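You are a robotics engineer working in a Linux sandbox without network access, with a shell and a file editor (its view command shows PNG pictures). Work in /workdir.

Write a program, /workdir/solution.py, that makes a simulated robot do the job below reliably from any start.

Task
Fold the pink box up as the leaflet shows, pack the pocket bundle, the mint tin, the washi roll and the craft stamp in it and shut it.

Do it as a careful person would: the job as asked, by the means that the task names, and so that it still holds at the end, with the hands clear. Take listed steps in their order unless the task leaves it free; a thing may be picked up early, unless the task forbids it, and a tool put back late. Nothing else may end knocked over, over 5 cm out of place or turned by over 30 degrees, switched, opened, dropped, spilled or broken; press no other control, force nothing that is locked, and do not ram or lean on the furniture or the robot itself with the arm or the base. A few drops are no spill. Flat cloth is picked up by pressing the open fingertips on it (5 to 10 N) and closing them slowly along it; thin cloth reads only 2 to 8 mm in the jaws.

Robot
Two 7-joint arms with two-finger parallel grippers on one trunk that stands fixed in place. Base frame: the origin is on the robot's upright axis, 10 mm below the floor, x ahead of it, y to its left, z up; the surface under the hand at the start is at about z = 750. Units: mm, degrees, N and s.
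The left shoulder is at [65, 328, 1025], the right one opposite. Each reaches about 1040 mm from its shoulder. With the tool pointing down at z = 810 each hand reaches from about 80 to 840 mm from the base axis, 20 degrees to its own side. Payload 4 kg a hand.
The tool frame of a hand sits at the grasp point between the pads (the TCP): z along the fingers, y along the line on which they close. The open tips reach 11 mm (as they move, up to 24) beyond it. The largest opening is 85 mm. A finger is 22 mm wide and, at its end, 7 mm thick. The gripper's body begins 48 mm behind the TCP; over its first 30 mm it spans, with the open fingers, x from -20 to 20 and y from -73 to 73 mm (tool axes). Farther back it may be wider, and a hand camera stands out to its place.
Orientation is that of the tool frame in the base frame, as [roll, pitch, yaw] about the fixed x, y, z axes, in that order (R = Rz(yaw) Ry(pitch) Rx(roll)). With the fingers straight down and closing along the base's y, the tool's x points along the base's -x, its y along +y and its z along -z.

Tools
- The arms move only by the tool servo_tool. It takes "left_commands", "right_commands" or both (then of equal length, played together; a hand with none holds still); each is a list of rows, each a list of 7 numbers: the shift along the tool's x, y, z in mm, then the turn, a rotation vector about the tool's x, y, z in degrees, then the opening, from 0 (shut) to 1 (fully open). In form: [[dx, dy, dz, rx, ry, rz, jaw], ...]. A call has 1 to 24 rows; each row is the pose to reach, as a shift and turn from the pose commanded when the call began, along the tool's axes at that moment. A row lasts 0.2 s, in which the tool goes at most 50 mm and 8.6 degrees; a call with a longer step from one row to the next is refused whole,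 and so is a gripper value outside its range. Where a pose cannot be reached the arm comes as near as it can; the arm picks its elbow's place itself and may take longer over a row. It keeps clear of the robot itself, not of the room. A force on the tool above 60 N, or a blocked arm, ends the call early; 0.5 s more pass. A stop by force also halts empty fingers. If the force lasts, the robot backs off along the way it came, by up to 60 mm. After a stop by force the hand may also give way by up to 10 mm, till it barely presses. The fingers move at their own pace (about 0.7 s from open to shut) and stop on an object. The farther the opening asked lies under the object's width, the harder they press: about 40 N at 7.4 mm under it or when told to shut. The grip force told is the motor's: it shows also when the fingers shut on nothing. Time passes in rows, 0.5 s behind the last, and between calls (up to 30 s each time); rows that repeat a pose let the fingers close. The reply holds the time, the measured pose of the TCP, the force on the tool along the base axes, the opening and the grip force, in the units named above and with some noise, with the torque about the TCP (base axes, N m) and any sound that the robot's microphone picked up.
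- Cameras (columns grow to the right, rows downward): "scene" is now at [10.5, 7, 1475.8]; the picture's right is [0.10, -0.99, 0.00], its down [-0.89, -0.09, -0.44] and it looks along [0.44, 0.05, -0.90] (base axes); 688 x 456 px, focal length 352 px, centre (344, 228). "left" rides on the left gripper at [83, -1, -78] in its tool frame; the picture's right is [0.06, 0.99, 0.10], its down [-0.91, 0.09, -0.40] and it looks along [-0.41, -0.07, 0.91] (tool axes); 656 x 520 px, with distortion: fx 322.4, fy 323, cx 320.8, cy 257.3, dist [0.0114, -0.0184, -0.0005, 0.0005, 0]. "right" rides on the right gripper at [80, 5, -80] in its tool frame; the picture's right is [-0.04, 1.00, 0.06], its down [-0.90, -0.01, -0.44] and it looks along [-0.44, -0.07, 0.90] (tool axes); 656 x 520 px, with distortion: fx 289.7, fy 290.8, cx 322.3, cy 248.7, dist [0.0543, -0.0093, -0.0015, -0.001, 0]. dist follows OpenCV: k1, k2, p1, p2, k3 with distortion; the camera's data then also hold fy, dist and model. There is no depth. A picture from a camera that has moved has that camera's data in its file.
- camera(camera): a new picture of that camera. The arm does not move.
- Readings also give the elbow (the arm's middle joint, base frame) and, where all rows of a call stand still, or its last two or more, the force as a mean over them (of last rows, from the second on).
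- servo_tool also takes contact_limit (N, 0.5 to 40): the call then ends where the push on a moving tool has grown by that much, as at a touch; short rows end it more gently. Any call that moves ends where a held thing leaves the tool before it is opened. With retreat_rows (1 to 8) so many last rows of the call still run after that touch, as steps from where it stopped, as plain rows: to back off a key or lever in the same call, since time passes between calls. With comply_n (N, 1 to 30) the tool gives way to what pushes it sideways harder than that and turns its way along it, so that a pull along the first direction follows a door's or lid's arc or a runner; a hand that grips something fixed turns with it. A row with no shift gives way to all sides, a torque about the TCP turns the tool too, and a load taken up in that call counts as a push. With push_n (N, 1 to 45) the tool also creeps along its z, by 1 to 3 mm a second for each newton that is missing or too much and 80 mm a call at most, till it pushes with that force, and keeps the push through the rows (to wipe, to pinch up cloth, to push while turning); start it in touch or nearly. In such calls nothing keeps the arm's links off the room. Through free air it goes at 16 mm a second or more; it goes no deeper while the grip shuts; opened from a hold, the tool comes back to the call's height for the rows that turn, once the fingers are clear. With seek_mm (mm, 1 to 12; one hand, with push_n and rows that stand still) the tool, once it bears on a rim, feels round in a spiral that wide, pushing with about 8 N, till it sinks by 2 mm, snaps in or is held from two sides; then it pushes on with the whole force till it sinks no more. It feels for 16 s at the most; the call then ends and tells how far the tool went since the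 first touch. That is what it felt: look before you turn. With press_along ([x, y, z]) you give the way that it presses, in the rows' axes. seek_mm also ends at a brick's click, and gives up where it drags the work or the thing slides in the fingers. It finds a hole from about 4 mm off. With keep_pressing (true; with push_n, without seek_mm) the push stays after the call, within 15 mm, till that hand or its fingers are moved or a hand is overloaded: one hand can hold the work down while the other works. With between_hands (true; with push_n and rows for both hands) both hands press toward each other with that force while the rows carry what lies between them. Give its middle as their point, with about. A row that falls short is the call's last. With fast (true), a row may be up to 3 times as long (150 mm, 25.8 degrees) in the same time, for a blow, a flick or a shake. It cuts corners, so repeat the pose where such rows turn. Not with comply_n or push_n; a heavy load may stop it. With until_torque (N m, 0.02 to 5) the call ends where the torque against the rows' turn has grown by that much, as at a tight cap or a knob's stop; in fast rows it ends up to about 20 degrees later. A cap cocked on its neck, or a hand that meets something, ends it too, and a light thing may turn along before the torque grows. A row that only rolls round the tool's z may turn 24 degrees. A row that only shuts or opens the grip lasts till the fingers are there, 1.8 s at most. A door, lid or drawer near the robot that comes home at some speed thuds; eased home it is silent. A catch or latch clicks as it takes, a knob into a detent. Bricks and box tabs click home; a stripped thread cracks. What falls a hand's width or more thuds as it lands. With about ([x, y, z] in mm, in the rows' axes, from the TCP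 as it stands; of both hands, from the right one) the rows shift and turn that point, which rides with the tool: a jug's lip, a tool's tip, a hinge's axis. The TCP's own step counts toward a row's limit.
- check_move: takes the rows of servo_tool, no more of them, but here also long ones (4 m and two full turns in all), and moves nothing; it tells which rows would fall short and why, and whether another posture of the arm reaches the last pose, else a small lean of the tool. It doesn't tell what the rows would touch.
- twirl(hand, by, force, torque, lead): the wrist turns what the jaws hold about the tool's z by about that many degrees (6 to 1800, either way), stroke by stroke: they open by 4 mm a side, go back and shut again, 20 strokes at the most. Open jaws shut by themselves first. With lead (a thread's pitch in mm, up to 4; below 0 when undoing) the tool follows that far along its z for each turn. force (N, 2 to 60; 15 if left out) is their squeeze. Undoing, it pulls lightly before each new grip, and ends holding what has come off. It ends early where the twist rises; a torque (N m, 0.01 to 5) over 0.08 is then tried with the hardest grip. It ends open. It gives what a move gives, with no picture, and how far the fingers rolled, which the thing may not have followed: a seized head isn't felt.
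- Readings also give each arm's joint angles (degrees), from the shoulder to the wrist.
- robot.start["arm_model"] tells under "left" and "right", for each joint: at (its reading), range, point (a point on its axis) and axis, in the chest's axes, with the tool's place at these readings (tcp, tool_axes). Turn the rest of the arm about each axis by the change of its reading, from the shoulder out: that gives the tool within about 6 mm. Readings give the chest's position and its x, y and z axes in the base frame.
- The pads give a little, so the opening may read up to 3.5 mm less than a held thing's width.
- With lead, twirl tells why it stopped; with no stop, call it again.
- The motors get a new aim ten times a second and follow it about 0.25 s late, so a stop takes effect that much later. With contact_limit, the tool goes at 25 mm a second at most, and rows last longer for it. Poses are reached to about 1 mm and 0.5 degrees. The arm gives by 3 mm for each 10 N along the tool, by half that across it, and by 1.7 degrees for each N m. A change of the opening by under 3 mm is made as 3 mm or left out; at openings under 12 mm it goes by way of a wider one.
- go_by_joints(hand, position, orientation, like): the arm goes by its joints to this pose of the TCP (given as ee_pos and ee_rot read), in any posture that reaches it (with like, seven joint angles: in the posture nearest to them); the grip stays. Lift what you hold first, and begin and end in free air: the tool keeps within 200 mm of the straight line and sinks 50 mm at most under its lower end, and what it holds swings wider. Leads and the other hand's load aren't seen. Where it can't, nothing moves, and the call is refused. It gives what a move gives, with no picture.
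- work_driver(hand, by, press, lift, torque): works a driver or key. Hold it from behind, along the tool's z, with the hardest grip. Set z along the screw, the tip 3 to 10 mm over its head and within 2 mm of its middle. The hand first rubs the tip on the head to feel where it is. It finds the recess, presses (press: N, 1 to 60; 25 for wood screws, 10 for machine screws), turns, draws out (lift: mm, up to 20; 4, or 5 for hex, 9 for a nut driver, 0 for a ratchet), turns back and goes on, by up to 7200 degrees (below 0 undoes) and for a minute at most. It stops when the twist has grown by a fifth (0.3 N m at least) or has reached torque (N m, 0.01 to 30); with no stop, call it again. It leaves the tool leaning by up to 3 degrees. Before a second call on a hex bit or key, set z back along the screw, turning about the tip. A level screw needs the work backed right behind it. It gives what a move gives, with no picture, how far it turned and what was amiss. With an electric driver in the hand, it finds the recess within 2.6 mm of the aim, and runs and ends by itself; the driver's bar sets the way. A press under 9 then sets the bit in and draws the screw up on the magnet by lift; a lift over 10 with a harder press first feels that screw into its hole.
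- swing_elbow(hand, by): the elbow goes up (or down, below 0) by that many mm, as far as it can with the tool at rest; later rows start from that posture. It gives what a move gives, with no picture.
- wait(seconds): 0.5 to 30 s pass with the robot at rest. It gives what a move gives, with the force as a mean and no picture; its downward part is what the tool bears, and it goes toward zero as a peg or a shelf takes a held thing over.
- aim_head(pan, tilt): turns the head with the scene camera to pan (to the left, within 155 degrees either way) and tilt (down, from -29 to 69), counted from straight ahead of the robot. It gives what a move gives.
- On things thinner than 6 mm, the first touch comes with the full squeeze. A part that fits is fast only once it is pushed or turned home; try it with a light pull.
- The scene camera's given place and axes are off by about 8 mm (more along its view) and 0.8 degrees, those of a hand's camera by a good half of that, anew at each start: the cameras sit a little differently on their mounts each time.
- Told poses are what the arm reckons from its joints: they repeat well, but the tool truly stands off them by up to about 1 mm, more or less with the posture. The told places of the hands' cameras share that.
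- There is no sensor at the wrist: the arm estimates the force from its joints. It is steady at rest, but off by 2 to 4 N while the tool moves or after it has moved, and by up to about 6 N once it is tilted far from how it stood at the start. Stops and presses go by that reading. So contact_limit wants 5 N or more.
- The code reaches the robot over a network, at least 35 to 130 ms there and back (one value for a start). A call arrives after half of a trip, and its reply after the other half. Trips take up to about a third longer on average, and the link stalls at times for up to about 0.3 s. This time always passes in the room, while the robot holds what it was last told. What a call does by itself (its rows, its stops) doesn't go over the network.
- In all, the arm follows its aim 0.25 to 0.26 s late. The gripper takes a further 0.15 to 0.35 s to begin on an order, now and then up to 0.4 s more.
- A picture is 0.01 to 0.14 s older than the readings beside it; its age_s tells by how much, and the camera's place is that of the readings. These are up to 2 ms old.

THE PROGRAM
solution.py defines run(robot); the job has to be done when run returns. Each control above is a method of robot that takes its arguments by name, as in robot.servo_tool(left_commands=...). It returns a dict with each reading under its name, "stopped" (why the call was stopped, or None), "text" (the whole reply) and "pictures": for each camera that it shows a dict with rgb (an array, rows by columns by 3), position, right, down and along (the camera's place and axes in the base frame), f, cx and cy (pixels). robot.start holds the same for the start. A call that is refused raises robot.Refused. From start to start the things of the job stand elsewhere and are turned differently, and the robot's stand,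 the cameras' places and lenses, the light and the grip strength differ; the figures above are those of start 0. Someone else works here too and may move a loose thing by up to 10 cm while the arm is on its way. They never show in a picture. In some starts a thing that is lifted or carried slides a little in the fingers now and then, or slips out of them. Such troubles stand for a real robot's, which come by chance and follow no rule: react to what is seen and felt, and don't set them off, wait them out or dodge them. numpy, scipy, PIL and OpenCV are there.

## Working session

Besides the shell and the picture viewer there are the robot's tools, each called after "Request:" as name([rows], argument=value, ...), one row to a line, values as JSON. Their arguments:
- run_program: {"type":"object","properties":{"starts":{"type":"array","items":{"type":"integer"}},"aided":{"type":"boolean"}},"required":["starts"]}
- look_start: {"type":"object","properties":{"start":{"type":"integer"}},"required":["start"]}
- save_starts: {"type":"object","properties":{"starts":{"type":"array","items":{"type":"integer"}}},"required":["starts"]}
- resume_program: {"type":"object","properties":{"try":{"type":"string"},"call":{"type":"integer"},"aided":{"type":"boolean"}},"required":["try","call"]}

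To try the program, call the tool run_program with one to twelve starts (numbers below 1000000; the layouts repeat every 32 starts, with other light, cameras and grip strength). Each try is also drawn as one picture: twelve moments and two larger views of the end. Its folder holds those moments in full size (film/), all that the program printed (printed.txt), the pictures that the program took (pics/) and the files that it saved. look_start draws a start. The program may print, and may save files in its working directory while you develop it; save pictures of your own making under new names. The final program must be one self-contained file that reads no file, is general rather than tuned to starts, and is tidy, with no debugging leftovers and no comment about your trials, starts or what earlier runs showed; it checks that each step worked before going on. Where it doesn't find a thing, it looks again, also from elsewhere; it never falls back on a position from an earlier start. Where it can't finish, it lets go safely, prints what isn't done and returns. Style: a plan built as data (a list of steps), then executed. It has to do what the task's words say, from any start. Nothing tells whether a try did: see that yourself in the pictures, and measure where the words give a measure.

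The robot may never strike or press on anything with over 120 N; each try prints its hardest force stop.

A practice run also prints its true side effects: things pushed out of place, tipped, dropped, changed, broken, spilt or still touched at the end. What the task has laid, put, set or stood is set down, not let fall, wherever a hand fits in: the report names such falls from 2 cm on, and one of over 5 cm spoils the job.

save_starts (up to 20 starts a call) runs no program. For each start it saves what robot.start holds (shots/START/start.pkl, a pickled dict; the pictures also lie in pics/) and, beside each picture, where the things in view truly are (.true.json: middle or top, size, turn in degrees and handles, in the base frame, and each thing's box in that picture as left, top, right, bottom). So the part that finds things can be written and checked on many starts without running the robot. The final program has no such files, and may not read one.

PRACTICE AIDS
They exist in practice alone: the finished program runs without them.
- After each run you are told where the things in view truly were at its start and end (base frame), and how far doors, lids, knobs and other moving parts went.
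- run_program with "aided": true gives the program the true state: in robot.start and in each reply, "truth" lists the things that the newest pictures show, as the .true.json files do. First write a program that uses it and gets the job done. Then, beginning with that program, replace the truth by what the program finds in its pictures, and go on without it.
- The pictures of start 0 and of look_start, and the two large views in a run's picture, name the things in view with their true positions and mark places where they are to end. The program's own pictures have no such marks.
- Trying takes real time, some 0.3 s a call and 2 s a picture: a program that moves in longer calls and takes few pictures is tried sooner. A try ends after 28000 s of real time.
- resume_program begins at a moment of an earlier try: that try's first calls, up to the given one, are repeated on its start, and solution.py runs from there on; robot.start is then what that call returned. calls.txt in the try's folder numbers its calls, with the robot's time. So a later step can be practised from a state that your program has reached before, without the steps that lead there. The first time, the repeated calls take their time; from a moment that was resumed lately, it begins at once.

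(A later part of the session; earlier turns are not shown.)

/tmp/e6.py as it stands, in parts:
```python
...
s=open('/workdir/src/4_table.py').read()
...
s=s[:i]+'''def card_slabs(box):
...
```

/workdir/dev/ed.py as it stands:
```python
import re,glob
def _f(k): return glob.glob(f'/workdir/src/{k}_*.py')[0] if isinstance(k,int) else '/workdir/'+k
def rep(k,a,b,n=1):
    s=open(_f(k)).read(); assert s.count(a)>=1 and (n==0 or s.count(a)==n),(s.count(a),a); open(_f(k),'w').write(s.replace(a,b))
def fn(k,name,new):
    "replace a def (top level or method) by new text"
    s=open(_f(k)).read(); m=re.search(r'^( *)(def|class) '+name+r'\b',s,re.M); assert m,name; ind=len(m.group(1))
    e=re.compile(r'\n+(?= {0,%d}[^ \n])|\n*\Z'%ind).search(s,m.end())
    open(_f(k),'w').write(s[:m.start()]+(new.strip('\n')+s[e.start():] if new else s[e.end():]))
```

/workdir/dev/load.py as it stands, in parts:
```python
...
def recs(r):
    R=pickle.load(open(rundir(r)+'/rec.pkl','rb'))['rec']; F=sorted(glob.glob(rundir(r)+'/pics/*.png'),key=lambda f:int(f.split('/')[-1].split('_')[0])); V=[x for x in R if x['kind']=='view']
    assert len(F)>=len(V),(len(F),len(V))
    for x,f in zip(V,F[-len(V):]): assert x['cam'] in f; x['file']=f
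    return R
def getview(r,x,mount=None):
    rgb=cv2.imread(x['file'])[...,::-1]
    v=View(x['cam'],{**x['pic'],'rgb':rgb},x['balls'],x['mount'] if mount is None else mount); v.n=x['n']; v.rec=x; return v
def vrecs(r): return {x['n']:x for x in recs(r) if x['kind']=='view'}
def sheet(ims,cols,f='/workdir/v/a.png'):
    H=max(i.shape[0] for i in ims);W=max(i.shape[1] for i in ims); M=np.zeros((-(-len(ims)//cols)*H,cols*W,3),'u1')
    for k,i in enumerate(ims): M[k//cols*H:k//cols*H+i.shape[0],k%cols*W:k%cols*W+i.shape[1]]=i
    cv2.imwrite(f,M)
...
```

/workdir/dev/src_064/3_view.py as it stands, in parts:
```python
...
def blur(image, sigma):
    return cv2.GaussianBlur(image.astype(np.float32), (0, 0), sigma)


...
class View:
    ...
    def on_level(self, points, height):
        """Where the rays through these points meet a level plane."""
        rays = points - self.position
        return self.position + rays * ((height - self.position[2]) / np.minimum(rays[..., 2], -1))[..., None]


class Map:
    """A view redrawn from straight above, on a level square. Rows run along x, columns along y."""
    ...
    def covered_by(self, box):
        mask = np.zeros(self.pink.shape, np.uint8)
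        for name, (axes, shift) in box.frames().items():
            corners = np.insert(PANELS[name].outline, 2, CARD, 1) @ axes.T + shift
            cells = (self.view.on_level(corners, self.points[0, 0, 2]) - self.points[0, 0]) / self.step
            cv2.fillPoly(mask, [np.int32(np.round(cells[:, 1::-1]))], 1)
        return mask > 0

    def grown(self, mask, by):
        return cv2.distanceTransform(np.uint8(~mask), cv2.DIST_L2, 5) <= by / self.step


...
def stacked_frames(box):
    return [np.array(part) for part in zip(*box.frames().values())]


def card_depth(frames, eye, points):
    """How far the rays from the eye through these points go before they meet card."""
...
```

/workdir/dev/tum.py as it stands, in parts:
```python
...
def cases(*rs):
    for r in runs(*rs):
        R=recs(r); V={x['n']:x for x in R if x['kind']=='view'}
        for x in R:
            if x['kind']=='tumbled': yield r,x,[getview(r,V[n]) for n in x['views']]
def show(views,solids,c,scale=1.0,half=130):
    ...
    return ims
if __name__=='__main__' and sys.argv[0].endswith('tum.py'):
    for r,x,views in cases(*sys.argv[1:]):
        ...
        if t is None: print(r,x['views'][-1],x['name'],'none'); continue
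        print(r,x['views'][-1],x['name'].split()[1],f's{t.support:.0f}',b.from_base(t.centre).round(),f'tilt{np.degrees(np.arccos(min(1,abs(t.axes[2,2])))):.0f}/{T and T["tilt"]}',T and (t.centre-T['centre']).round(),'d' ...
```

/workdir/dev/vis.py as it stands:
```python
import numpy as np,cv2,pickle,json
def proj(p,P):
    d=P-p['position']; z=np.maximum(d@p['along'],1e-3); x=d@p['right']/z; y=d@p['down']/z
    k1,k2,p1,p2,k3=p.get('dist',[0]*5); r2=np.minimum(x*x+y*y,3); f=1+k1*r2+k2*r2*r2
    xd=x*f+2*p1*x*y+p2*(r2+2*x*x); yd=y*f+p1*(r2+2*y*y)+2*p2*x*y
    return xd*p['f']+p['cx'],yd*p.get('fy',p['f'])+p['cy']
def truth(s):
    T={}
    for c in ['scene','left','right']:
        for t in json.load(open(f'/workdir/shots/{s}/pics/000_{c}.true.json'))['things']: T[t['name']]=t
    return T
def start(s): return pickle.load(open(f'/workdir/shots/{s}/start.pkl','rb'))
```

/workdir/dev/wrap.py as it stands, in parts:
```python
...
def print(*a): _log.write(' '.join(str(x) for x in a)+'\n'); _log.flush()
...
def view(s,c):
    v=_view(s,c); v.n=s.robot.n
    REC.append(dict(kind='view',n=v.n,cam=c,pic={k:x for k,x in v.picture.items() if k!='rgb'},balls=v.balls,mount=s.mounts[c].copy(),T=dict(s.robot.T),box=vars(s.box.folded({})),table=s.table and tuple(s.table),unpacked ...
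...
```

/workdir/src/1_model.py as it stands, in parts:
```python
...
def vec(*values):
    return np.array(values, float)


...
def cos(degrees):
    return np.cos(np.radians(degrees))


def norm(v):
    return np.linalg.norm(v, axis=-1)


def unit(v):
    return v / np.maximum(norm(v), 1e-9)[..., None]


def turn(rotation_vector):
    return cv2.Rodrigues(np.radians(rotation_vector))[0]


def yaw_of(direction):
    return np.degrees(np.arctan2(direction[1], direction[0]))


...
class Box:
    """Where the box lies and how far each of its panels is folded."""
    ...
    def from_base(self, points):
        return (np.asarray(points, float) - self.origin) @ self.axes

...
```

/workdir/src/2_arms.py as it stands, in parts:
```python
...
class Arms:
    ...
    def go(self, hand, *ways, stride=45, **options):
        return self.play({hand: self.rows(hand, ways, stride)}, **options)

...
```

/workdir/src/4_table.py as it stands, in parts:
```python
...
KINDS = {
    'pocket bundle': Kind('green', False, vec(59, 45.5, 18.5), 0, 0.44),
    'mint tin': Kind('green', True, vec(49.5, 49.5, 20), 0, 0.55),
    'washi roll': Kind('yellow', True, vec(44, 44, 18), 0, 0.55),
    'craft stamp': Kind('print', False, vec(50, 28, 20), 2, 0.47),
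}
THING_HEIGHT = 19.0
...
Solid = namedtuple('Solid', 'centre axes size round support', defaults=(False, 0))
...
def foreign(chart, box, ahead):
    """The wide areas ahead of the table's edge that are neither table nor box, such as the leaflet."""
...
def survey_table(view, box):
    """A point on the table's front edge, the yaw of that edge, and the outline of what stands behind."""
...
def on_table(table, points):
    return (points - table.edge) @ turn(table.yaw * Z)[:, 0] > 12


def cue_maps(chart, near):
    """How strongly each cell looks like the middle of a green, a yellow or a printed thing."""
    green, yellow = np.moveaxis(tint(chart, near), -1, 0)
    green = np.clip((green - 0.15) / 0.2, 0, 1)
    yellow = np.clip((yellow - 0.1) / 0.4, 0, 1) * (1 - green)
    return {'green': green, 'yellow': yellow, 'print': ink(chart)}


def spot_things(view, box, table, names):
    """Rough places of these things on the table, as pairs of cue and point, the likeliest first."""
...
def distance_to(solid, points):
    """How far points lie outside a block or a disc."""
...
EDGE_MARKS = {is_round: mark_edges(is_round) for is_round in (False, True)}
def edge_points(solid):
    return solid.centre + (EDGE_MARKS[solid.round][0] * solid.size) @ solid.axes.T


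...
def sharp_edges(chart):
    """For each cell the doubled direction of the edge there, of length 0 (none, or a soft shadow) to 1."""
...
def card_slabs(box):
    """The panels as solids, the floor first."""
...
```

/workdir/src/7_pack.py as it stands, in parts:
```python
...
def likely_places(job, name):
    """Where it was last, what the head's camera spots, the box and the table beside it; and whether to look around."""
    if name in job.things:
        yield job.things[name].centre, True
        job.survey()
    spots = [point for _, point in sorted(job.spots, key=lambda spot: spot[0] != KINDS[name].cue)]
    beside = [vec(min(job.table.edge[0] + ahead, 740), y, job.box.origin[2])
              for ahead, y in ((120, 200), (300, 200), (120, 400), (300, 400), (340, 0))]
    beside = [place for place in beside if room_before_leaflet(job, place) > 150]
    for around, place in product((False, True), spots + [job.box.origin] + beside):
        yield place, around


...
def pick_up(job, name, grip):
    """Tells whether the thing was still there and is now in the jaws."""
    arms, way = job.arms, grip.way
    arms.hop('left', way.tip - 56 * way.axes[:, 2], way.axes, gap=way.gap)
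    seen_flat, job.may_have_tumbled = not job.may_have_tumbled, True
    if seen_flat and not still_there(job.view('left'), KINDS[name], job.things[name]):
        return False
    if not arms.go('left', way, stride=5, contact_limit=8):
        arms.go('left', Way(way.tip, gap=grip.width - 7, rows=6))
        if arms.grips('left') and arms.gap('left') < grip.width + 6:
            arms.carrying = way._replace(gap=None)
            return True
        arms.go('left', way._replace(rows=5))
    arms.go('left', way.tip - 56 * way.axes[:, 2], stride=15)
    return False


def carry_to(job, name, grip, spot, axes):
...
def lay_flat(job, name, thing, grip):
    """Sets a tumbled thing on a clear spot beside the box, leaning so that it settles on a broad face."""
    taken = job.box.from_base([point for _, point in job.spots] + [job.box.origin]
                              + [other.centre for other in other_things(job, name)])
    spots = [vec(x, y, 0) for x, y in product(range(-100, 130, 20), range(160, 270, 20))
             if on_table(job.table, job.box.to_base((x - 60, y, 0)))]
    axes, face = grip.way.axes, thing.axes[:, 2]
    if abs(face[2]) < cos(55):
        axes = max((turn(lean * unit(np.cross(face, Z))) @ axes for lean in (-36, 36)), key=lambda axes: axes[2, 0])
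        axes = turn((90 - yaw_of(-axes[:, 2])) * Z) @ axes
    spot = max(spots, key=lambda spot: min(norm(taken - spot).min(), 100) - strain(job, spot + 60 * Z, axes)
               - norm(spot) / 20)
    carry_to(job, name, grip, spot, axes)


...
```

```bash
cd /workdir && dev/L 71.134 19 23 | grep -v '^    \.' | cut -c1-190; dev/L 71.147 23 | grep -v '^  look' | head -60 | cut -c1-150
```

```text
== 19 survey #352 t=627 [438,-134,737]-6.0 s0.99 e[0.8,-0.2,-0.2,0.0] 
  look #354 t=633 [438,-133,737]-5.8 s1.00 e[0.7,0.8,-0.2,0.2] 
done: look for the things
== 20 pack pocket bundle #354 t=633 [438,-133,737]-5.8 s1.00 e[0.7,0.8,-0.2,0.2] 
  thing #356 at [0,319] bundle 0.65[-1,0]
  grip cost 2 w42 gap62 pitch0 fits1 [-9,311,7] y [0.72,-0.70,0.00]
  look #364 t=653 [437,-133,737]-5.8 s0.99 e[0.2,0.5,-0.2,0.2] 
  thing #370 at [31,18] bundle 0.71[0,0]
done: pack the pocket bundle
== 21 pack mint tin #370 t=663 [437,-133,737]-5.8 s0.99 e[0.2,0.5,-0.2,0.2] 
  thing #372 at [1,320]
  thing #374 at [108,348] roll 0.84[0,2] tin 0.82[0,1]
  grip cost 0 w49 gap70 pitch0 fits1 [100,342,7] y [0.58,-0.81,0.00]
  look #382 t=689 [438,-134,737]-5.9 s0.99 e[0.7,0.4,-0.2,0.1] 
  thing #388 at [-35,17] tin 0.80[-0,1]
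done: pack the mint tin
== 22 pack washi roll #388 t=699 [438,-134,737]-5.9 s0.99 e[0.7,0.4,-0.2,0.1] 
  thing #390 at [93,220] roll 0.85[0,1]
  grip cost 0 w46 gap66 pitch0 fits1 [93,219,7] y [1.00,-0.07,0.00]
  look #398 t=722 [437,-133,737]-5.3 s0.96 e[-0.2,0.7,-0.2,0.7] 
  thing #404 at [31,-38] roll 0.84[0,1] tin 0.79[0,1] bundle 0.70[-1,-0]
done: pack the washi roll
== 23 pack craft stamp #404 t=733 [437,-133,737]-5.3 s0.96 e[-0.2,0.7,-0.2,0.7] 
  thing #406 at [-75,-132]
  thing #408 at [4,319]
  thing #410 at [111,347]
  thing #412 at [77,211]
  thing #414 at [0,0] roll 0.63[-1,2] tin 0.78[0,1] bundle 0.51[-1,1]
  thing #416 at [-78,327]
  thing #418 at [102,344]
  thing #420 at [-96,527]
  thing #422 at [83,543]
  thing #424 at [-75,-132]
3D #432 stamp none
  thing #434 at [4,319]
3D #442 stamp none
  thing #444 at [111,347]
3D #452 stamp none
  thing #454 at [77,211]
3D #462 stamp s55 [-54,170,9] tilt0/0 e[4,-0,-1] 17s
  grip cost 0 w26 gap46 pitch0 fits1 [-54,170,7] y [1.00,-0.01,0.00]
  look #469 t=935 [440,-134,737]-4.2 s0.97 e[1.1,-0.2,-0.2,-0.2] 
  thing #475 at [-39,-39] tin 0.80[-1,0] stamp 0.74[0,0]
done: pack the craft stamp
== 23 pack craft stamp #437 t=847 [457,-94,738]-2.0 s0.96 e[-0.5,1.4,-0.9,-1.0] far wing=104/97
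    .438 l[35.1,178.0,114.7] F[2,-0,2] 
  thing #439 at [94,178] stamp 0.66[0,1]
  grip cost 0 w28 gap48 pitch0 fits1 [94,178,7] y [1.00,0.07,0.00]
    .440 l[94.9,177.7,62.4] F[3,-0,1] g47.6/0 
    .442 l[94.7,178.1,6.4] F[2,-1,-0] g47.6/0 
    .443 l[94.8,178.1,7.5] F[2,-1,-1] g28.0/26  stamp[96,177,13]-86
  #444 NOTE stopped in row 13 (left hand): the held thing left the tool; 
    .444 l[4.0,28.6,71.2] F[3,-0,-1] g21.6/0  stamp[-23,99,15]173/tilt90
pack the craft stamp: a move was stopped (stopped in row 13 (left hand): the held thing left the tool; the commanded pose is now the measured one)
    .445 l[4.1,28.5,72.1] F[3,-1,-0] g31.6/0 
    .446 l[4.2,28.0,130.9] F[2,-1,0] g31.6/0 
    .447 r[-66.6,-277.6,330.8] F[-1,-1,1] 
== 23 pack craft stamp #447 t=870 [457,-94,738]-2.0 s0.96 e[-0.7,1.3,-0.9,-1.0] far wing=104/97
    .448 l[-55.7,28.8,115.1] F[3,0,-0] 
  thing #449 at [4,29] roll 0.80[-1,-0] tin 0.76[-1,-0]
    .450 l[4.2,28.4,115.1] F[2,-0,-0] 
    .452 l[3.8,28.3,114.8] F[4,-0,0] 
    .454 l[4.2,28.1,115.2] F[1,-1,-1] 
    .456 l[4.0,28.4,115.1] F[2,-1,0] 
3D #457 stamp none
    .458 l[-93.8,461.7,332.2] F[2,-1,-0] r[-67.5,-277.5,331.8] F[-0,-1,1] 
    .460 l[-106.5,95.7,115.0] F[0,-2,0] 
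  thing #461 at [-47,96] tin 0.80[-1,-1]
    .462 l[-59.5,0.3,114.5] F[2,-2,-0] 
  thing #463 at [0,0] roll 0.80[-0,0] tin 0.74[-0,0]
    .464 l[-107.1,292.5,115.3] F[3,-0,-1] 
  thing #465 at [-47,292]
    .466 l[72.7,299.0,114.7] F[0,-1,-0] 
  thing #467 at [132,300]
    .468 l[-115.6,491.9,115.1] F[3,-1,-0] 
  thing #469 at [-56,492]
    .470 l[64.7,498.9,115.2] F[2,-1,0] 
  thing #471 at [124,499]
    .472 l[120.6,100.8,114.9] F[2,-0,-0] 
  thing #473 at [181,101]
    .474 l[-106.5,95.8,115.2] F[3,-2,-0] 
  thing #475 at [-47,96] tin 0.80[-1,-1]
    .476 l[-46.3,95.8,115.1] F[2,-1,-2] 
    .478 l[-46.4,95.9,115.6] F[2,1,-1] 
    .480 l[-46.6,95.4,115.3] F[3,0,-1] 
    .482 l[-46.6,95.5,115.3] F[2,-0,1] 
3D #483 stamp s33 [-25,97,14] tilt90/90 e[-1,-0,-1] 17s
  grip cost 34 w50 gap66 pitch-8 fits0 [-25,97,12] y [0.99,-0.11,0.00]
    .484 l[-24.0,104.8,67.2] F[3,-1,-1] g66.8/0 
    .485 l[-24.3,97.2,11.7] F[3,-1,-0] g66.8/0 
    .486 l[-24.9,97.8,12.3] F[3,-2,-1] g50.0/26  stamp[-24,99,19]173/tilt90
    .487 l[30.9,147.0,77.8] F[2,-1,-1] g50.0/26  stamp[31,150,83]30/tilt57
    .488 l[40.5,159.0,77.7] F[1,-1,-1] g50.0/26  stamp[41,162,83]0/tilt54
    .489 l[40.2,158.9,77.3] F[1,-0,-1] g50.0/27 
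    .492 l[39.7,159.3,77.0] F[2,-0,-1] g50.0/26 
    .493 l[40.0,159.3,15.3] F[2,-0,1] g50.0/26  stamp[41,162,21]0/tilt54
    .494 l[39.8,158.8,15.5] F[3,-0,1] g58.0/0  stamp[41,163,17]0/tilt53
    .495 l[40.1,182.4,60.1] F[2,-1,-0] g58.0/0 
    .496 l[-20.2,159.0,114.8] F[1,-1,-0] 
  thing #497 at [40,159]
    .498 l[39.8,159.3,115.4] F[1,1,-1] 
    .500 l[40.0,159.1,115.4] F[2,-1,-1] 
    .502 l[40.3,158.9,115.5] F[1,-1,-0] 
    .504 l[40.2,158.8,115.1] F[1,-1,-1] 
```

```bash
cd /workdir && cat > /tmp/a.py <<'E'
exec(open('/workdir/dev/load.py').read())
r='71.134'; V=vrecs(r); x=V[354]; v=getview(r,x)
R=recs(r); L=[k for k in R if k['kind']=='look' and 354 in k['views']][0]
box=Box(**L['after']); table=survey_table(v,box)
print(box.angles); print(L['true']['angles'])
chart = Map(v, box.origin + vec(0, 200, THING_HEIGHT / 2), 550, 2.5)
card = chart.covered_by(box); ahead = on_table(table, chart.points)
free = ahead & ~chart.grown(card, 7) & ~chart.grown(foreign(chart, box, ahead) | ~chart.seen, 12)
cues = cue_maps(chart, chart.grown(card, 90) & ~card)
a=np.uint8(np.clip(np.exp(chart.colour)-8,0,255))[...,::-1].copy()
b=np.uint8(np.dstack([cues['print']*free*255,cues['print']*255,free*80]))
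for c,p in spot_things(v,box,table,list(KINDS)): print(c,box.from_base(p))
f=lambda im:cv2.resize(im[::-1,::-1][110:300,150:441],None,fx=2.5,fy=2.5)
sheet([f(a),f(b)],1)
E
python3 /tmp/a.py
```

```text
{'floor': 0.0, 'front wall': 90, 'wall top': 90, 'inner wall': 90, 'back wall': np.float64(40.96712476832233), 'lid': 3, 'flap': np.float64(70.87736332101743), 'near side': 90, 'near front ear': 90, 'near back ear': np.float64(85.38299528472821), 'near wing': np.float64(98.39926247507125), 'far side': 90, 'far front ear': 90, 'far back ear': np.float64(88.24934194233424), 'far wing': np.float64(91.63559419580365)}
{'floor': 0.0, 'front wall': 89.4, 'wall top': 89.0, 'inner wall': 90.1, 'back wall': 43.4, 'lid': 0.4, 'flap': 71.0, 'near side': 89.7, 'near front ear': 89.6, 'near back ear': 90.7, 'near wing': 95.4, 'far side': 89.7, 'far front ear': 89.6, 'far back ear': 90.7, 'far wing': 89.9}
green [  0.3 319.2   9.5]
green [107.9 347.7   9.5]
yellow [ 74.1 211.1   9.5]
print [ -74.4 -133.2    9.5]
```

View /workdir/v/a.png

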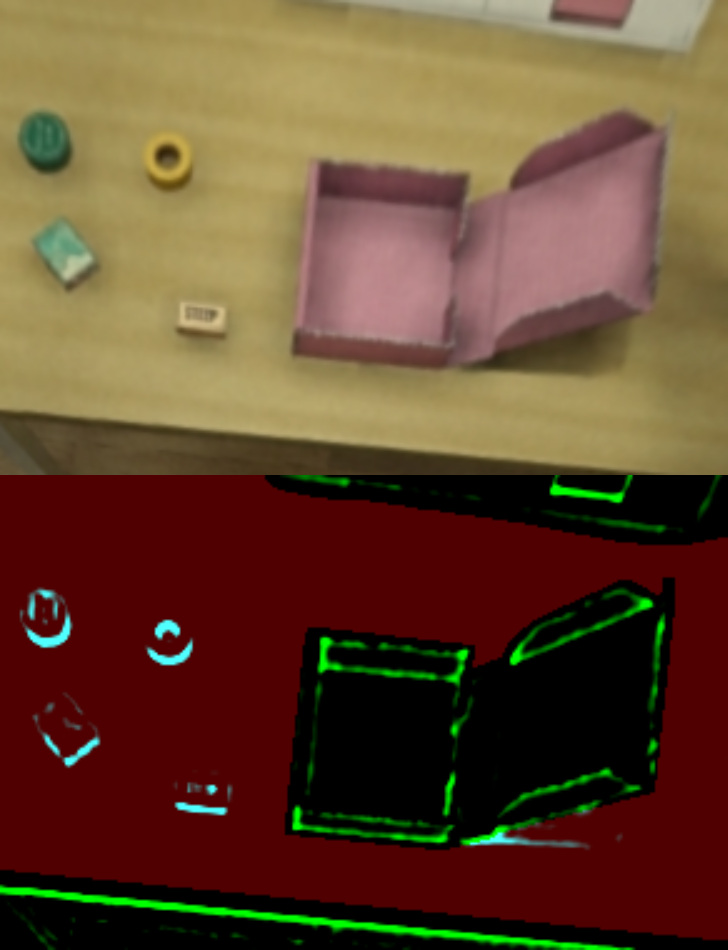

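```bash
cd /workdir && cp -r src dev/src_071 && cat > /tmp/e.py <<'E'
exec(open('/workdir/dev/ed.py').read())
rep(4,"""    cues = cue_maps(chart, chart.grown(card, 90) & ~card)
    spots = []
""","""    cues = cue_maps(chart, chart.grown(card, 90) & ~card)
    cues['print'] *= box.from_base(chart.points)[..., 1] > -60        # the lid's shadow looks like print
    spots = []
""")
rep(7,"""    beside = [vec(min(job.table.edge[0] + ahead, 740), y, job.box.origin[2])
              for ahead, y in ((120, 200), (300, 200), (120, 400), (300, 400), (340, 0))]
""","""    beside = [vec(min(job.table.edge[0] + ahead, 740), *job.box.origin[1:]) + left * Y
              for ahead, left in ((120, 190), (300, 190), (120, 390), (300, 390), (340, 0))]
""")
rep(7,"""    if abs(face[2]) < cos(55):
        axes = max((turn(lean * unit(np.cross(face, Z))) @ axes for lean in (-36, 36)), key=lambda axes: axes[2, 0])
""","""    balance = yaw_of((thing.size[2], thing.size[1]))
    lean = yaw_of((abs(face[2]), norm(face[:2]))) - balance + 14
    if lean > 0:
        axes = max((turn(by * unit(np.cross(face, Z))) @ axes for by in (-lean, lean)), key=lambda axes: axes[2, 0])
""")
rep(7,"""    arms.go('left', way.tip - 56 * way.axes[:, 2], stride=15)
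    return False
""","""    arms.go('left', way.tip - 56 * way.axes[:, 2], stride=15)
    job.may_have_tumbled = seen_flat          # next time it is looked at in the other way
    return False
""")
E
python3 /tmp/e.py; (time python3 dev/tum.py 66 69 71) > /tmp/tum0.txt 2>&1 &
sleep 5; grep -n "def pack" -A22 src/7_pack.py | head -30
```

```text
195:def pack(job, name):
196-    """Moves a thing till it is seen in the box, out of the way of the lid and of the things still to come."""
197-    to_come = [other for other in job.unpacked if other != name]
198-    for attempt in range(8):
199-        thing = seek(job, name)
200-        in_slot = norm(thing.centre[:2] - SLOTS[name][:2]) < 8 + 2 * attempt and thing.centre[2] < 19
201-        leaves_room = in_slot or not any(in_the_way(thing, other) for other in to_come)
202-        if leaves_room and distance_to(UNDER_LID, edge_points(thing)).max() < 0:
203-            job.unpacked, job.may_have_tumbled = to_come, False
204-            return
205-        grip = choose_grip(job, name, thing)
206-        if not pick_up(job, name, grip):
207-            continue
208-        if grip.fits:
209-            set_in_box(job, name, grip)
210-        else:
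211-            lay_flat(job, name, thing, grip)
212-    raise Failed(f"the {name} isn't in its place")
213-
```

```bash
cd /workdir && cat > /tmp/a.py <<'E'
exec(open('/workdir/dev/tum.py').read())
ims=[]
for r,x,views in cases('69.12','69.16','69.13','66.3','71.147'):
    if (r,x['views'][-1]) in (('69.12',490),('69.16',471),('69.13',513),('66.3',432),('71.147',457)):
        T=x['T'][x['name']]; b=Box(**x['box']); print(r,x['name'],b.from_base(T['centre']),T['tilt'],T['yaw'],b.from_base(x['place']))
        ims+=show(views,[],vec(*T['centre']),1.0,120)
sheet(ims,4)
E
python3 /tmp/a.py
```

```text
69.12 craft stamp [-6.9 47.7 29.6] 93 -160.0 [-19.8   0.5  72.9]
69.16 craft stamp [ 3.9 54.8 45.7] 71 110.0 [ 5.3 48.1 72.3]
69.13 craft stamp [-69.8   4.3  17.5] 90 93.0 [-37.7 -12.9  71.6]
66.3 washi roll [41.5 46.2 42.5] 82 54.0 [39.3 48.3 12.5]
71.147 craft stamp [-22.6  98.7  15.1] 90 171.0 [ 4.  28.6 71.2]
```

View /workdir/v/a.png

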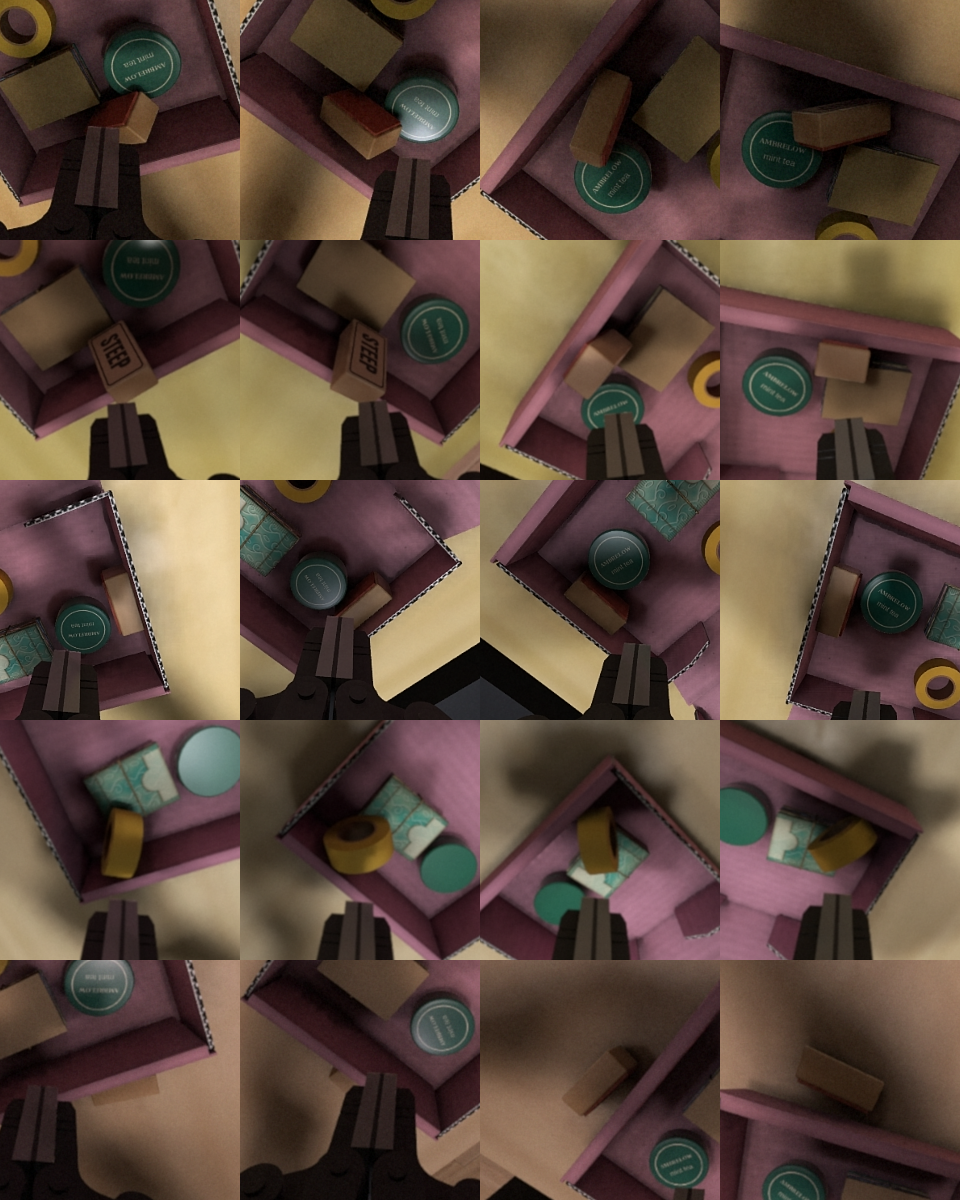

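```bash
cd /workdir && cat > dev/tum2.py <<'E'
exec(open('/workdir/dev/tum.py').read())
RELIEF=140
CLUTTER=0.25
INNER=0.5
def wire_frame(is_round):
    if is_round:
        ring=[turn(k*15*Z)@X for k in range(24)]
        marks=[((a+b)/2,np.cross(a,b)*np.pi/24,(a,b)) for b in (Z,-Z) for a in ring]
        marks+=[(unit(a+b)/2,Z,(a,b)) for a,b in zip(ring,ring[1:]+ring[:1])]
    else:
        marks=[((a+b+k*np.cross(a,b))/2,np.cross(a,b)/5,(a,b)) for a,b in combinations((X,Y,Z,-X,-Y,-Z),2) if a@b==0 for k in np.linspace(-.8,.8,5)]
    return [np.float32(c) for c in zip(*marks)]
WIRE={r:wire_frame(r) for r in (False,True)}
class Witness:
    def __init__(s,view,box,place,others):
        chart=Map(view,place+25*Z,RELIEF+50,1); s.chart=chart
        pts=chart.points.reshape(-1,3)
        depth=card_depth(stacked_frames(box),view.position,pts)
        top=np.float32(np.maximum(view.position[2]+unit(pts-view.position)[:,2]*depth,place[2]).reshape(chart.seen.shape))
        s.corner=chart.points[0,0]; s.eye=np.float32(view.position-s.corner)
        def cells(p): return np.int32(np.round((view.on_level(p,s.corner[2])-s.corner)[:,1::-1]))
        for o in others:
            m=cv2.fillConvexPoly(np.zeros_like(top),cv2.convexHull(cells(edge_points(o))),o.centre[2])
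            top=np.maximum(top,m)
        known=np.zeros(top.shape,bool)
        for o in card_slabs(box)+others:
            p=edge_points(o); d=(EDGE_MARKS[o.round][1]*o.size)@o.axes.T
            p=np.vstack([p+k*d for k in (-.5,-.25,0,.25,.5)])
            c=np.clip(cells(p),0,len(top)-1); c=c[p[:,2]>top[c[:,1],c[:,0]]-6]; known[c[:,1],c[:,0]]=True
        known=chart.grown(known,2.5)
        s.top=np.where(chart.seen,top-s.corner[2],1e4).astype('f4').ravel()
        e=sharp_edges(chart)*~known[...,None]
        s.raw=np.dstack([e,-CLUTTER*(1-KN*known)]).astype('f4'); s.known=known
    def focus(s,sig):
        s.field=(blur(s.raw,sig)*np.float32([np.hypot(1,sig/1.6)]*2+[1])).reshape(-1,3)
    def score(s,kind,C,A,W,D,size):
        P,_,F=WIRE[kind.round]
        E=np.einsum('ni,nij->nj',s.eye-C,A)
        f=[E@F[:,k].T>(P*size*F[:,k]).sum(1) for k in (0,1)]
        w=(f[0]^f[1])+(f[0]&f[1])*np.float32(INNER*((F[:,0]*F[:,1]).sum(1)<.5))
        rz=1/(W[2]-s.eye[2]); u=(W[0]-s.eye[0])*rz; v=(W[1]-s.eye[1])*rz
        n=len(s.raw)
        i=np.clip(s.eye[0]+.5-u*s.eye[2],0,n-1).astype('i4')*n+np.clip(s.eye[1]+.5-v*s.eye[2],0,n-1).astype('i4')
        x=D[0]-u*D[2]; y=D[1]-v*D[2]; L=np.sqrt(x*x+y*y+1e-6)
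        g=s.field.take(i,0)
        return (((g[...,0]*(y*y-x*x)-g[...,1]*2*x*y)/L+g[...,2]*L)*w*(W[2]>s.top.take(i)-3)).sum(1)
KN=0.5
STAGES=((100000,3,0,0),(2500,2.5,14,3),(500,1.5,30,2),(80,0.6,80,1))
def see2(views,box,kind,place,others,seed=0,wit=None):
    rng=np.random.default_rng(seed); place=vec(*place[:2],box.origin[2])
    wit=wit or [Witness(v,box,place,others) for v in views]; corner=wit[0].corner
    P,Dp,_=WIRE[kind.round]; size=np.float32(kind.size)
    oth=[o._replace(centre=o.centre-corner) for o in others]
    def score(q):
        C=np.float32(q[:,:3]); A=np.float32(Rotation.from_quat(q[:,3:7]).as_matrix()); S=A*np.float32(np.clip(q[:,7],.92,1.08))[:,None,None]
        W=[S[:,k]@(P*size).T+C[:,k,None] for k in range(3)]; D=[A[:,k]@(Dp*size).T for k in range(3)]
        sc=sum(w.score(kind,C,A,W,D,size) for w in wit)/len(wit)
        sc-=3*np.maximum(0,-27-W[2].min(1))
        for o in oth: sc-=5*np.maximum(0,7-distance_to(o,C))
        return sc
    N=STAGES[0][0]
    R=Rotation.from_euler('xyz',np.where(rng.random((N,3))<(.5,.6,0),90*rng.integers(0,2,(N,3)),rng.uniform(-180,180,(N,3))),degrees=True)
    low=(R.as_matrix()[:,2]@(P*size).T).min(1)
    q=np.column_stack([rng.uniform(50,50+2*RELIEF,(N,2)),-25+1.5-low+np.maximum(0,rng.uniform(-25,25,N)),R.as_quat(),np.ones(N)])
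    for n,sig,its,step in STAGES:
        for w in wit: w.focus(sig)
        q=q[:n]; sc=np.concatenate([score(p) for p in np.array_split(q,1+n//500)])
        for it in range(its):
            t=q+rng.normal(size=q.shape)*(step*rng.uniform(.2,1,(n,1)))*(1,1,1,.03,.03,.03,.03,.015)
            s2=np.concatenate([score(p) for p in np.array_split(t,1+n//500)]); b=s2>sc; q[b]=t[b]; sc[b]=s2[b]
        o=np.argsort(-sc); q=q[o]; sc=sc[o]
    out=[Solid(p[:3]+corner,Rotation.from_quat(p[3:7]).as_matrix(),kind.size*np.clip(p[7],.92,1.08),kind.round,s) for p,s in zip(q,sc)]
    return out
def tl(t): return np.degrees(np.arccos(min(1,abs(t.axes[2,2]))))
if __name__=='__main__' and sys.argv[0].endswith('tum2.py'):
    for a in sys.argv[1:]:
        if '=' in a: exec(a)
    for r,x,views in cases(*[a for a in sys.argv[1:] if '=' not in a]):
        b=Box(**x['box']); t0=time.time(); o=see2(views,b,KINDS[x['name']],x['place'],[Solid(*o) for o in x['others']]); t=o[0]; T=x['T'].get(x['name'])
        sec=[p for p in o if norm(p.centre-t.centre)>15][:1]
        print(r,x['views'][-1],x['name'].split()[1],f's{t.support:.0f}',f'({sec[0].support:.0f})' if sec else '',b.from_base(t.centre).round(),f'tilt{tl(t):.0f}/{T and T["tilt"]}',T and (t.centre-T['centre']).round(),'d',T and round(abs(x['place']-T['centre'])[:2].max()),f'{time.time()-t0:.0f}s',flush=True)
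E
python3 dev/tum2.py 69.12 69.16 69.13 66.3 71.147 69.0
```

```text
69.12 359 bundle s75 (31) [-92. 295.  12.] tilt3/0 [1. 1. 3.] d 1 4s
69.12 378 bundle s106 (45) [-15.  13.  11.] tilt6/180 [-0. -0. -0.] d 30 2s
69.12 399 bundle s98 (40) [30. 18. 11.] tilt5/180 [ 0. -1. -0.] d 1 2s
69.12 422 tin s102  [-14. 310.  10.] tilt2/0 [ 0. -0.  0.] d 0 2s
69.12 456 roll s91  [ 19. 133.  10.] tilt2/0 [-0.  0.  1.] d 1 2s
69.12 490 stamp s27 (11) [-6. 47. 31.] tilt85/93 [ 0. -0.  1.] d 47 4s
69.12 516 stamp s16 (16) [  39. -227.   54.] tilt76/92 [  37. -275.   25.] d 175 6s
69.12 526 stamp s29 (11) [-6. 47. 30.] tilt86/92 [ 0. -0.  1.] d 47 3s
69.12 536 stamp s26 (22) [-189.  402.   17.] tilt71/92 [-170.  360.  -13.] d 268 3s
69.12 546 stamp s1 (0) [230. 452.  56.] tilt36/92 [250. 396.  26.] d 268 3s
69.12 556 stamp s21 (15) [-190.  434.   22.] tilt73/92 [-170.  393.   -8.] d 468 3s
69.12 566 stamp s11 (11) [229. 651.  65.] tilt53/92 [256. 595.  35.] d 468 3s
69.12 576 stamp s18 (14) [44. 25. 33.] tilt14/92 [ 49. -24.   3.] d 162 2s
69.16 359 bundle s83 (38) [ 31. 128.  13.] tilt4/180 [1. 1. 3.] d 65 2s
69.16 380 bundle s122 (59) [29. 22. 14.] tilt4/180 [-1.  1.  1.] d 1 5s
69.16 401 tin s111  [-14. 318.   9.] tilt2/0 [-1.  1. -0.] d 1 2s
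69.16 435 roll s97  [ 65. 111.  10.] tilt4/0 [-1.  1.  0.] d 1 5s
69.16 471 stamp s32 (17) [ 4. 55. 48.] tilt71/71 [0. 0. 3.] d 7 6s
69.16 497 stamp s15 (14) [-167.  -42.   15.] tilt7/71 [-160. -111.  -31.] d 186 3s
69.16 507 stamp s23 (15) [ 3. 56. 46.] tilt71/71 [ 0.  0. -0.] d 56 3s
69.16 517 stamp s25 (22) [-160.  139.   17.] tilt66/71 [-169.   70.  -28.] d 123 2s
69.16 527 stamp s20 (16) [298.  27.  43.] tilt39/71 [297.  -3.  -2.] d 147 3s
69.16 537 stamp s15 (15) [-19. 527.  56.] tilt63/71 [-61. 468.  11.] d 323 2s
69.16 547 stamp s16 (10) [ 66. 523.  58.] tilt58/71 [ 24. 471.  13.] d 323 2s
69.13 369 bundle s83 (31) [ -9. 111.   9.] tilt3/0 [-2. -1. -1.] d 0 2s
69.13 382 bundle s92 (32) [ -9. 111.  11.] tilt4/0 [-1. -0.  0.] d 1 2s
69.13 411 tin s109  [131. 141.   9.] tilt1/0 [-1. -1. -1.] d 1 2s
69.13 429 tin s76  [ 72. 102.  12.] tilt8/0 [-1. -1.  1.] d 1 2s
69.13 477 roll s101  [ 24. 134.   8.] tilt1/0 [ 0. -1. -2.] d 1 2s
69.13 513 stamp s46 (43) [-72.   5.  15.] tilt88/90 [-2.  1. -2.] d 33 2s
69.13 539 stamp s35 (21) [-71.   2.  17.] tilt87/90 [-2. -0. -1.] d 142 2s
69.13 551 stamp s62 (32) [-71.   3.  15.] tilt85/90 [-2. -0. -2.] d 69 6s
69.13 572 stamp s99 (36) [  1. 168.  10.] tilt2/180 [ 0. -1. -1.] d 17 2s
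69.13 593 stamp s85 (34) [-39. -38.  12.] tilt2/180 [-0.  1. -2.] d 1 2s
66.3 358 bundle s112 (34) [30. 19. 12.] tilt3/0 [ 0.  0. -0.] d 0 2s
66.3 381 tin s110  [-21. 154.   9.] tilt1/180 [ 0. -0. -0.] d 0 3s
66.3 417 roll s41 (33) [40. 48. 45.] tilt44/42 [0. 1. 2.] d 1 6s
66.3 432 roll s43 (36) [42. 47. 43.] tilt82/82 [0. 1. 1.] d 2 4s
66.3 458 roll s24 (23) [-215.  304.   37.] tilt44/82 [-252.  262.   -5.] d 234 6s
66.3 468 roll s43 (35) [38. 44. 44.] tilt82/82 [0. 0. 2.] d 43 2s
66.3 478 roll s24 (23) [-214.  346.   43.] tilt46/82 [-250.  304.    0.] d 260 5s
66.3 488 roll s14 (9) [-48. 276.  26.] tilt85/82 [-84. 233. -16.] d 260 2s
66.3 498 roll s26 (24) [-216.  502.   42.] tilt47/82 [-251.  460.   -0.] d 460 2s
66.3 508 roll s11 (10) [-22. 640.  33.] tilt52/82 [-57. 597.  -9.] d 460 2s
66.3 518 roll s32 (29) [311.  37.  26.] tilt65/82 [273.  -8. -16.] d 154 2s
66.3 530 stamp s89 (34) [-64. 274.   9.] tilt1/0 [ 0. -0. -1.] d 1 3s
66.3 564 stamp s63 (25) [-35.  28.  34.] tilt2/0 [-1.  1.  2.] d 3 7s
71.147 362 bundle s50 (17) [16. 36. 28.] tilt89/90 [ 3. -1. -0.] d 16 3s
71.147 384 bundle s47 (24) [-80. 184.  10.] tilt5/127 [  1.  18. -15.] d 1 2s
71.147 405 bundle s102 (30) [30. 20. 16.] tilt7/180 [-0.  1.  3.] d 1 2s
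71.147 457 stamp s36 (15) [-23.  99.  14.] tilt88/90 [-0.  0. -1.] d 71 3s
71.147 483 stamp s22 (22) [-167.  115.   17.] tilt20/90 [-143.   24.    2.] d 23 2s
71.147 505 stamp s64 (11) [ 40. 163.  16.] tilt52/53 [-1. -0. -1.] d 3 3s
71.147 526 stamp s64 (19) [ 40. 159.  17.] tilt52/53 [-0. -1. -0.] d 1 3s
71.147 547 stamp s64 (13) [ 41. 160.  16.] tilt52/53 [-0. -1. -1.] d 1 6s
71.147 568 stamp s62 (11) [ 40. 161.  17.] tilt51/53 [-1. -1. -0.] d 1 3s
69.0 358 bundle s54 (24) [50. 94. 35.] tilt56/60 [ 1. -2. -3.] d 19 3s
69.0 380 bundle s76  [ 41. 152.  31.] tilt89/90 [0. 0. 0.] d 15 3s
69.0 401 bundle s115 (52) [ 61. 188.   9.] tilt2/180 [ 0. -1.  1.] d 30 3s
69.0 423 bundle s117 (54) [30. 19. 12.] tilt6/180 [-1. -0.  0.] d 1 6s
69.0 444 tin s52 (30) [-24.  55.  28.] tilt88/89 [ 1. -1.  1.] d 15 4s
69.0 465 tin s99  [ 58. 161.  24.] tilt83/83 [ 0. -1. -0.] d 2 4s
69.0 480 tin s102  [ 58. 161.  25.] tilt83/83 [ 0. -1.  0.] d 96 5s
69.0 505 tin s115  [ 38. 202.  11.] tilt1/0 [ 0. -0.  0.] d 0 5s
69.0 539 roll s75  [ -9. 101.  10.] tilt3/0 [-0. -1.  0.] d 0 3s
69.0 554 roll s72  [-16. 100.  11.] tilt1/0 [ 0. -1.  1.] d 0 3s
69.0 569 roll s71  [-23. 100.  10.] tilt1/0 [ 0. -1.  1.] d 1 3s
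69.0 584 roll s72  [-30. 100.  10.] tilt1/0 [-1. -0.  0.] d 0 3s
69.0 599 roll s72  [-38.  99.   9.] tilt2/0 [-0. -1. -0.] d 0 5s
69.0 614 roll s71  [-45.  98.  10.] tilt2/0 [-0. -1.  1.] d 0 2s
69.0 629 roll s72  [-52.  99.   9.] tilt3/0 [ 0. -1. -1.] d 0 2s
69.0 644 roll s74  [-59.  98.  10.] tilt2/0 [ 0. -0.  0.] d 1 3s
69.0 662 stamp s93 (26) [137. 214.  11.] tilt9/0 [1. 1. 1.] d 1 2s
69.0 681 stamp s64 (33) [ 75. 110.  14.] tilt87/90 [-1.  0. -1.] d 41 4s
69.0 702 stamp s66 (22) [-41. -37.  19.] tilt89/90 [-1.  1.  2.] d 11 3s
```

```bash
cd /workdir && pkill -f dev/tum.py; ls runs | sed 's/_start.*//' | uniq -c | tail -12; for r in 60 61 62 64 65 66 69 71; do python3 - <<E
import glob,pickle
n=0
for d in glob.glob('/workdir/runs/%03d_start*'%$r):
    try: R=pickle.load(open(d+'/rec.pkl','rb'))['rec']
    except Exception as e: continue
    n+=sum(x['kind']=='tumbled' for x in R)
print($r,n)
E
done
```

```text
      6 060
      8 061
      6 062
      8 063
     10 064
      1 065
     10 066
      1 067
      1 068
      8 069
      1 070
     12 071
60 0
61 0
62 0
64 0
65 5
66 46
69 73
71 16
```

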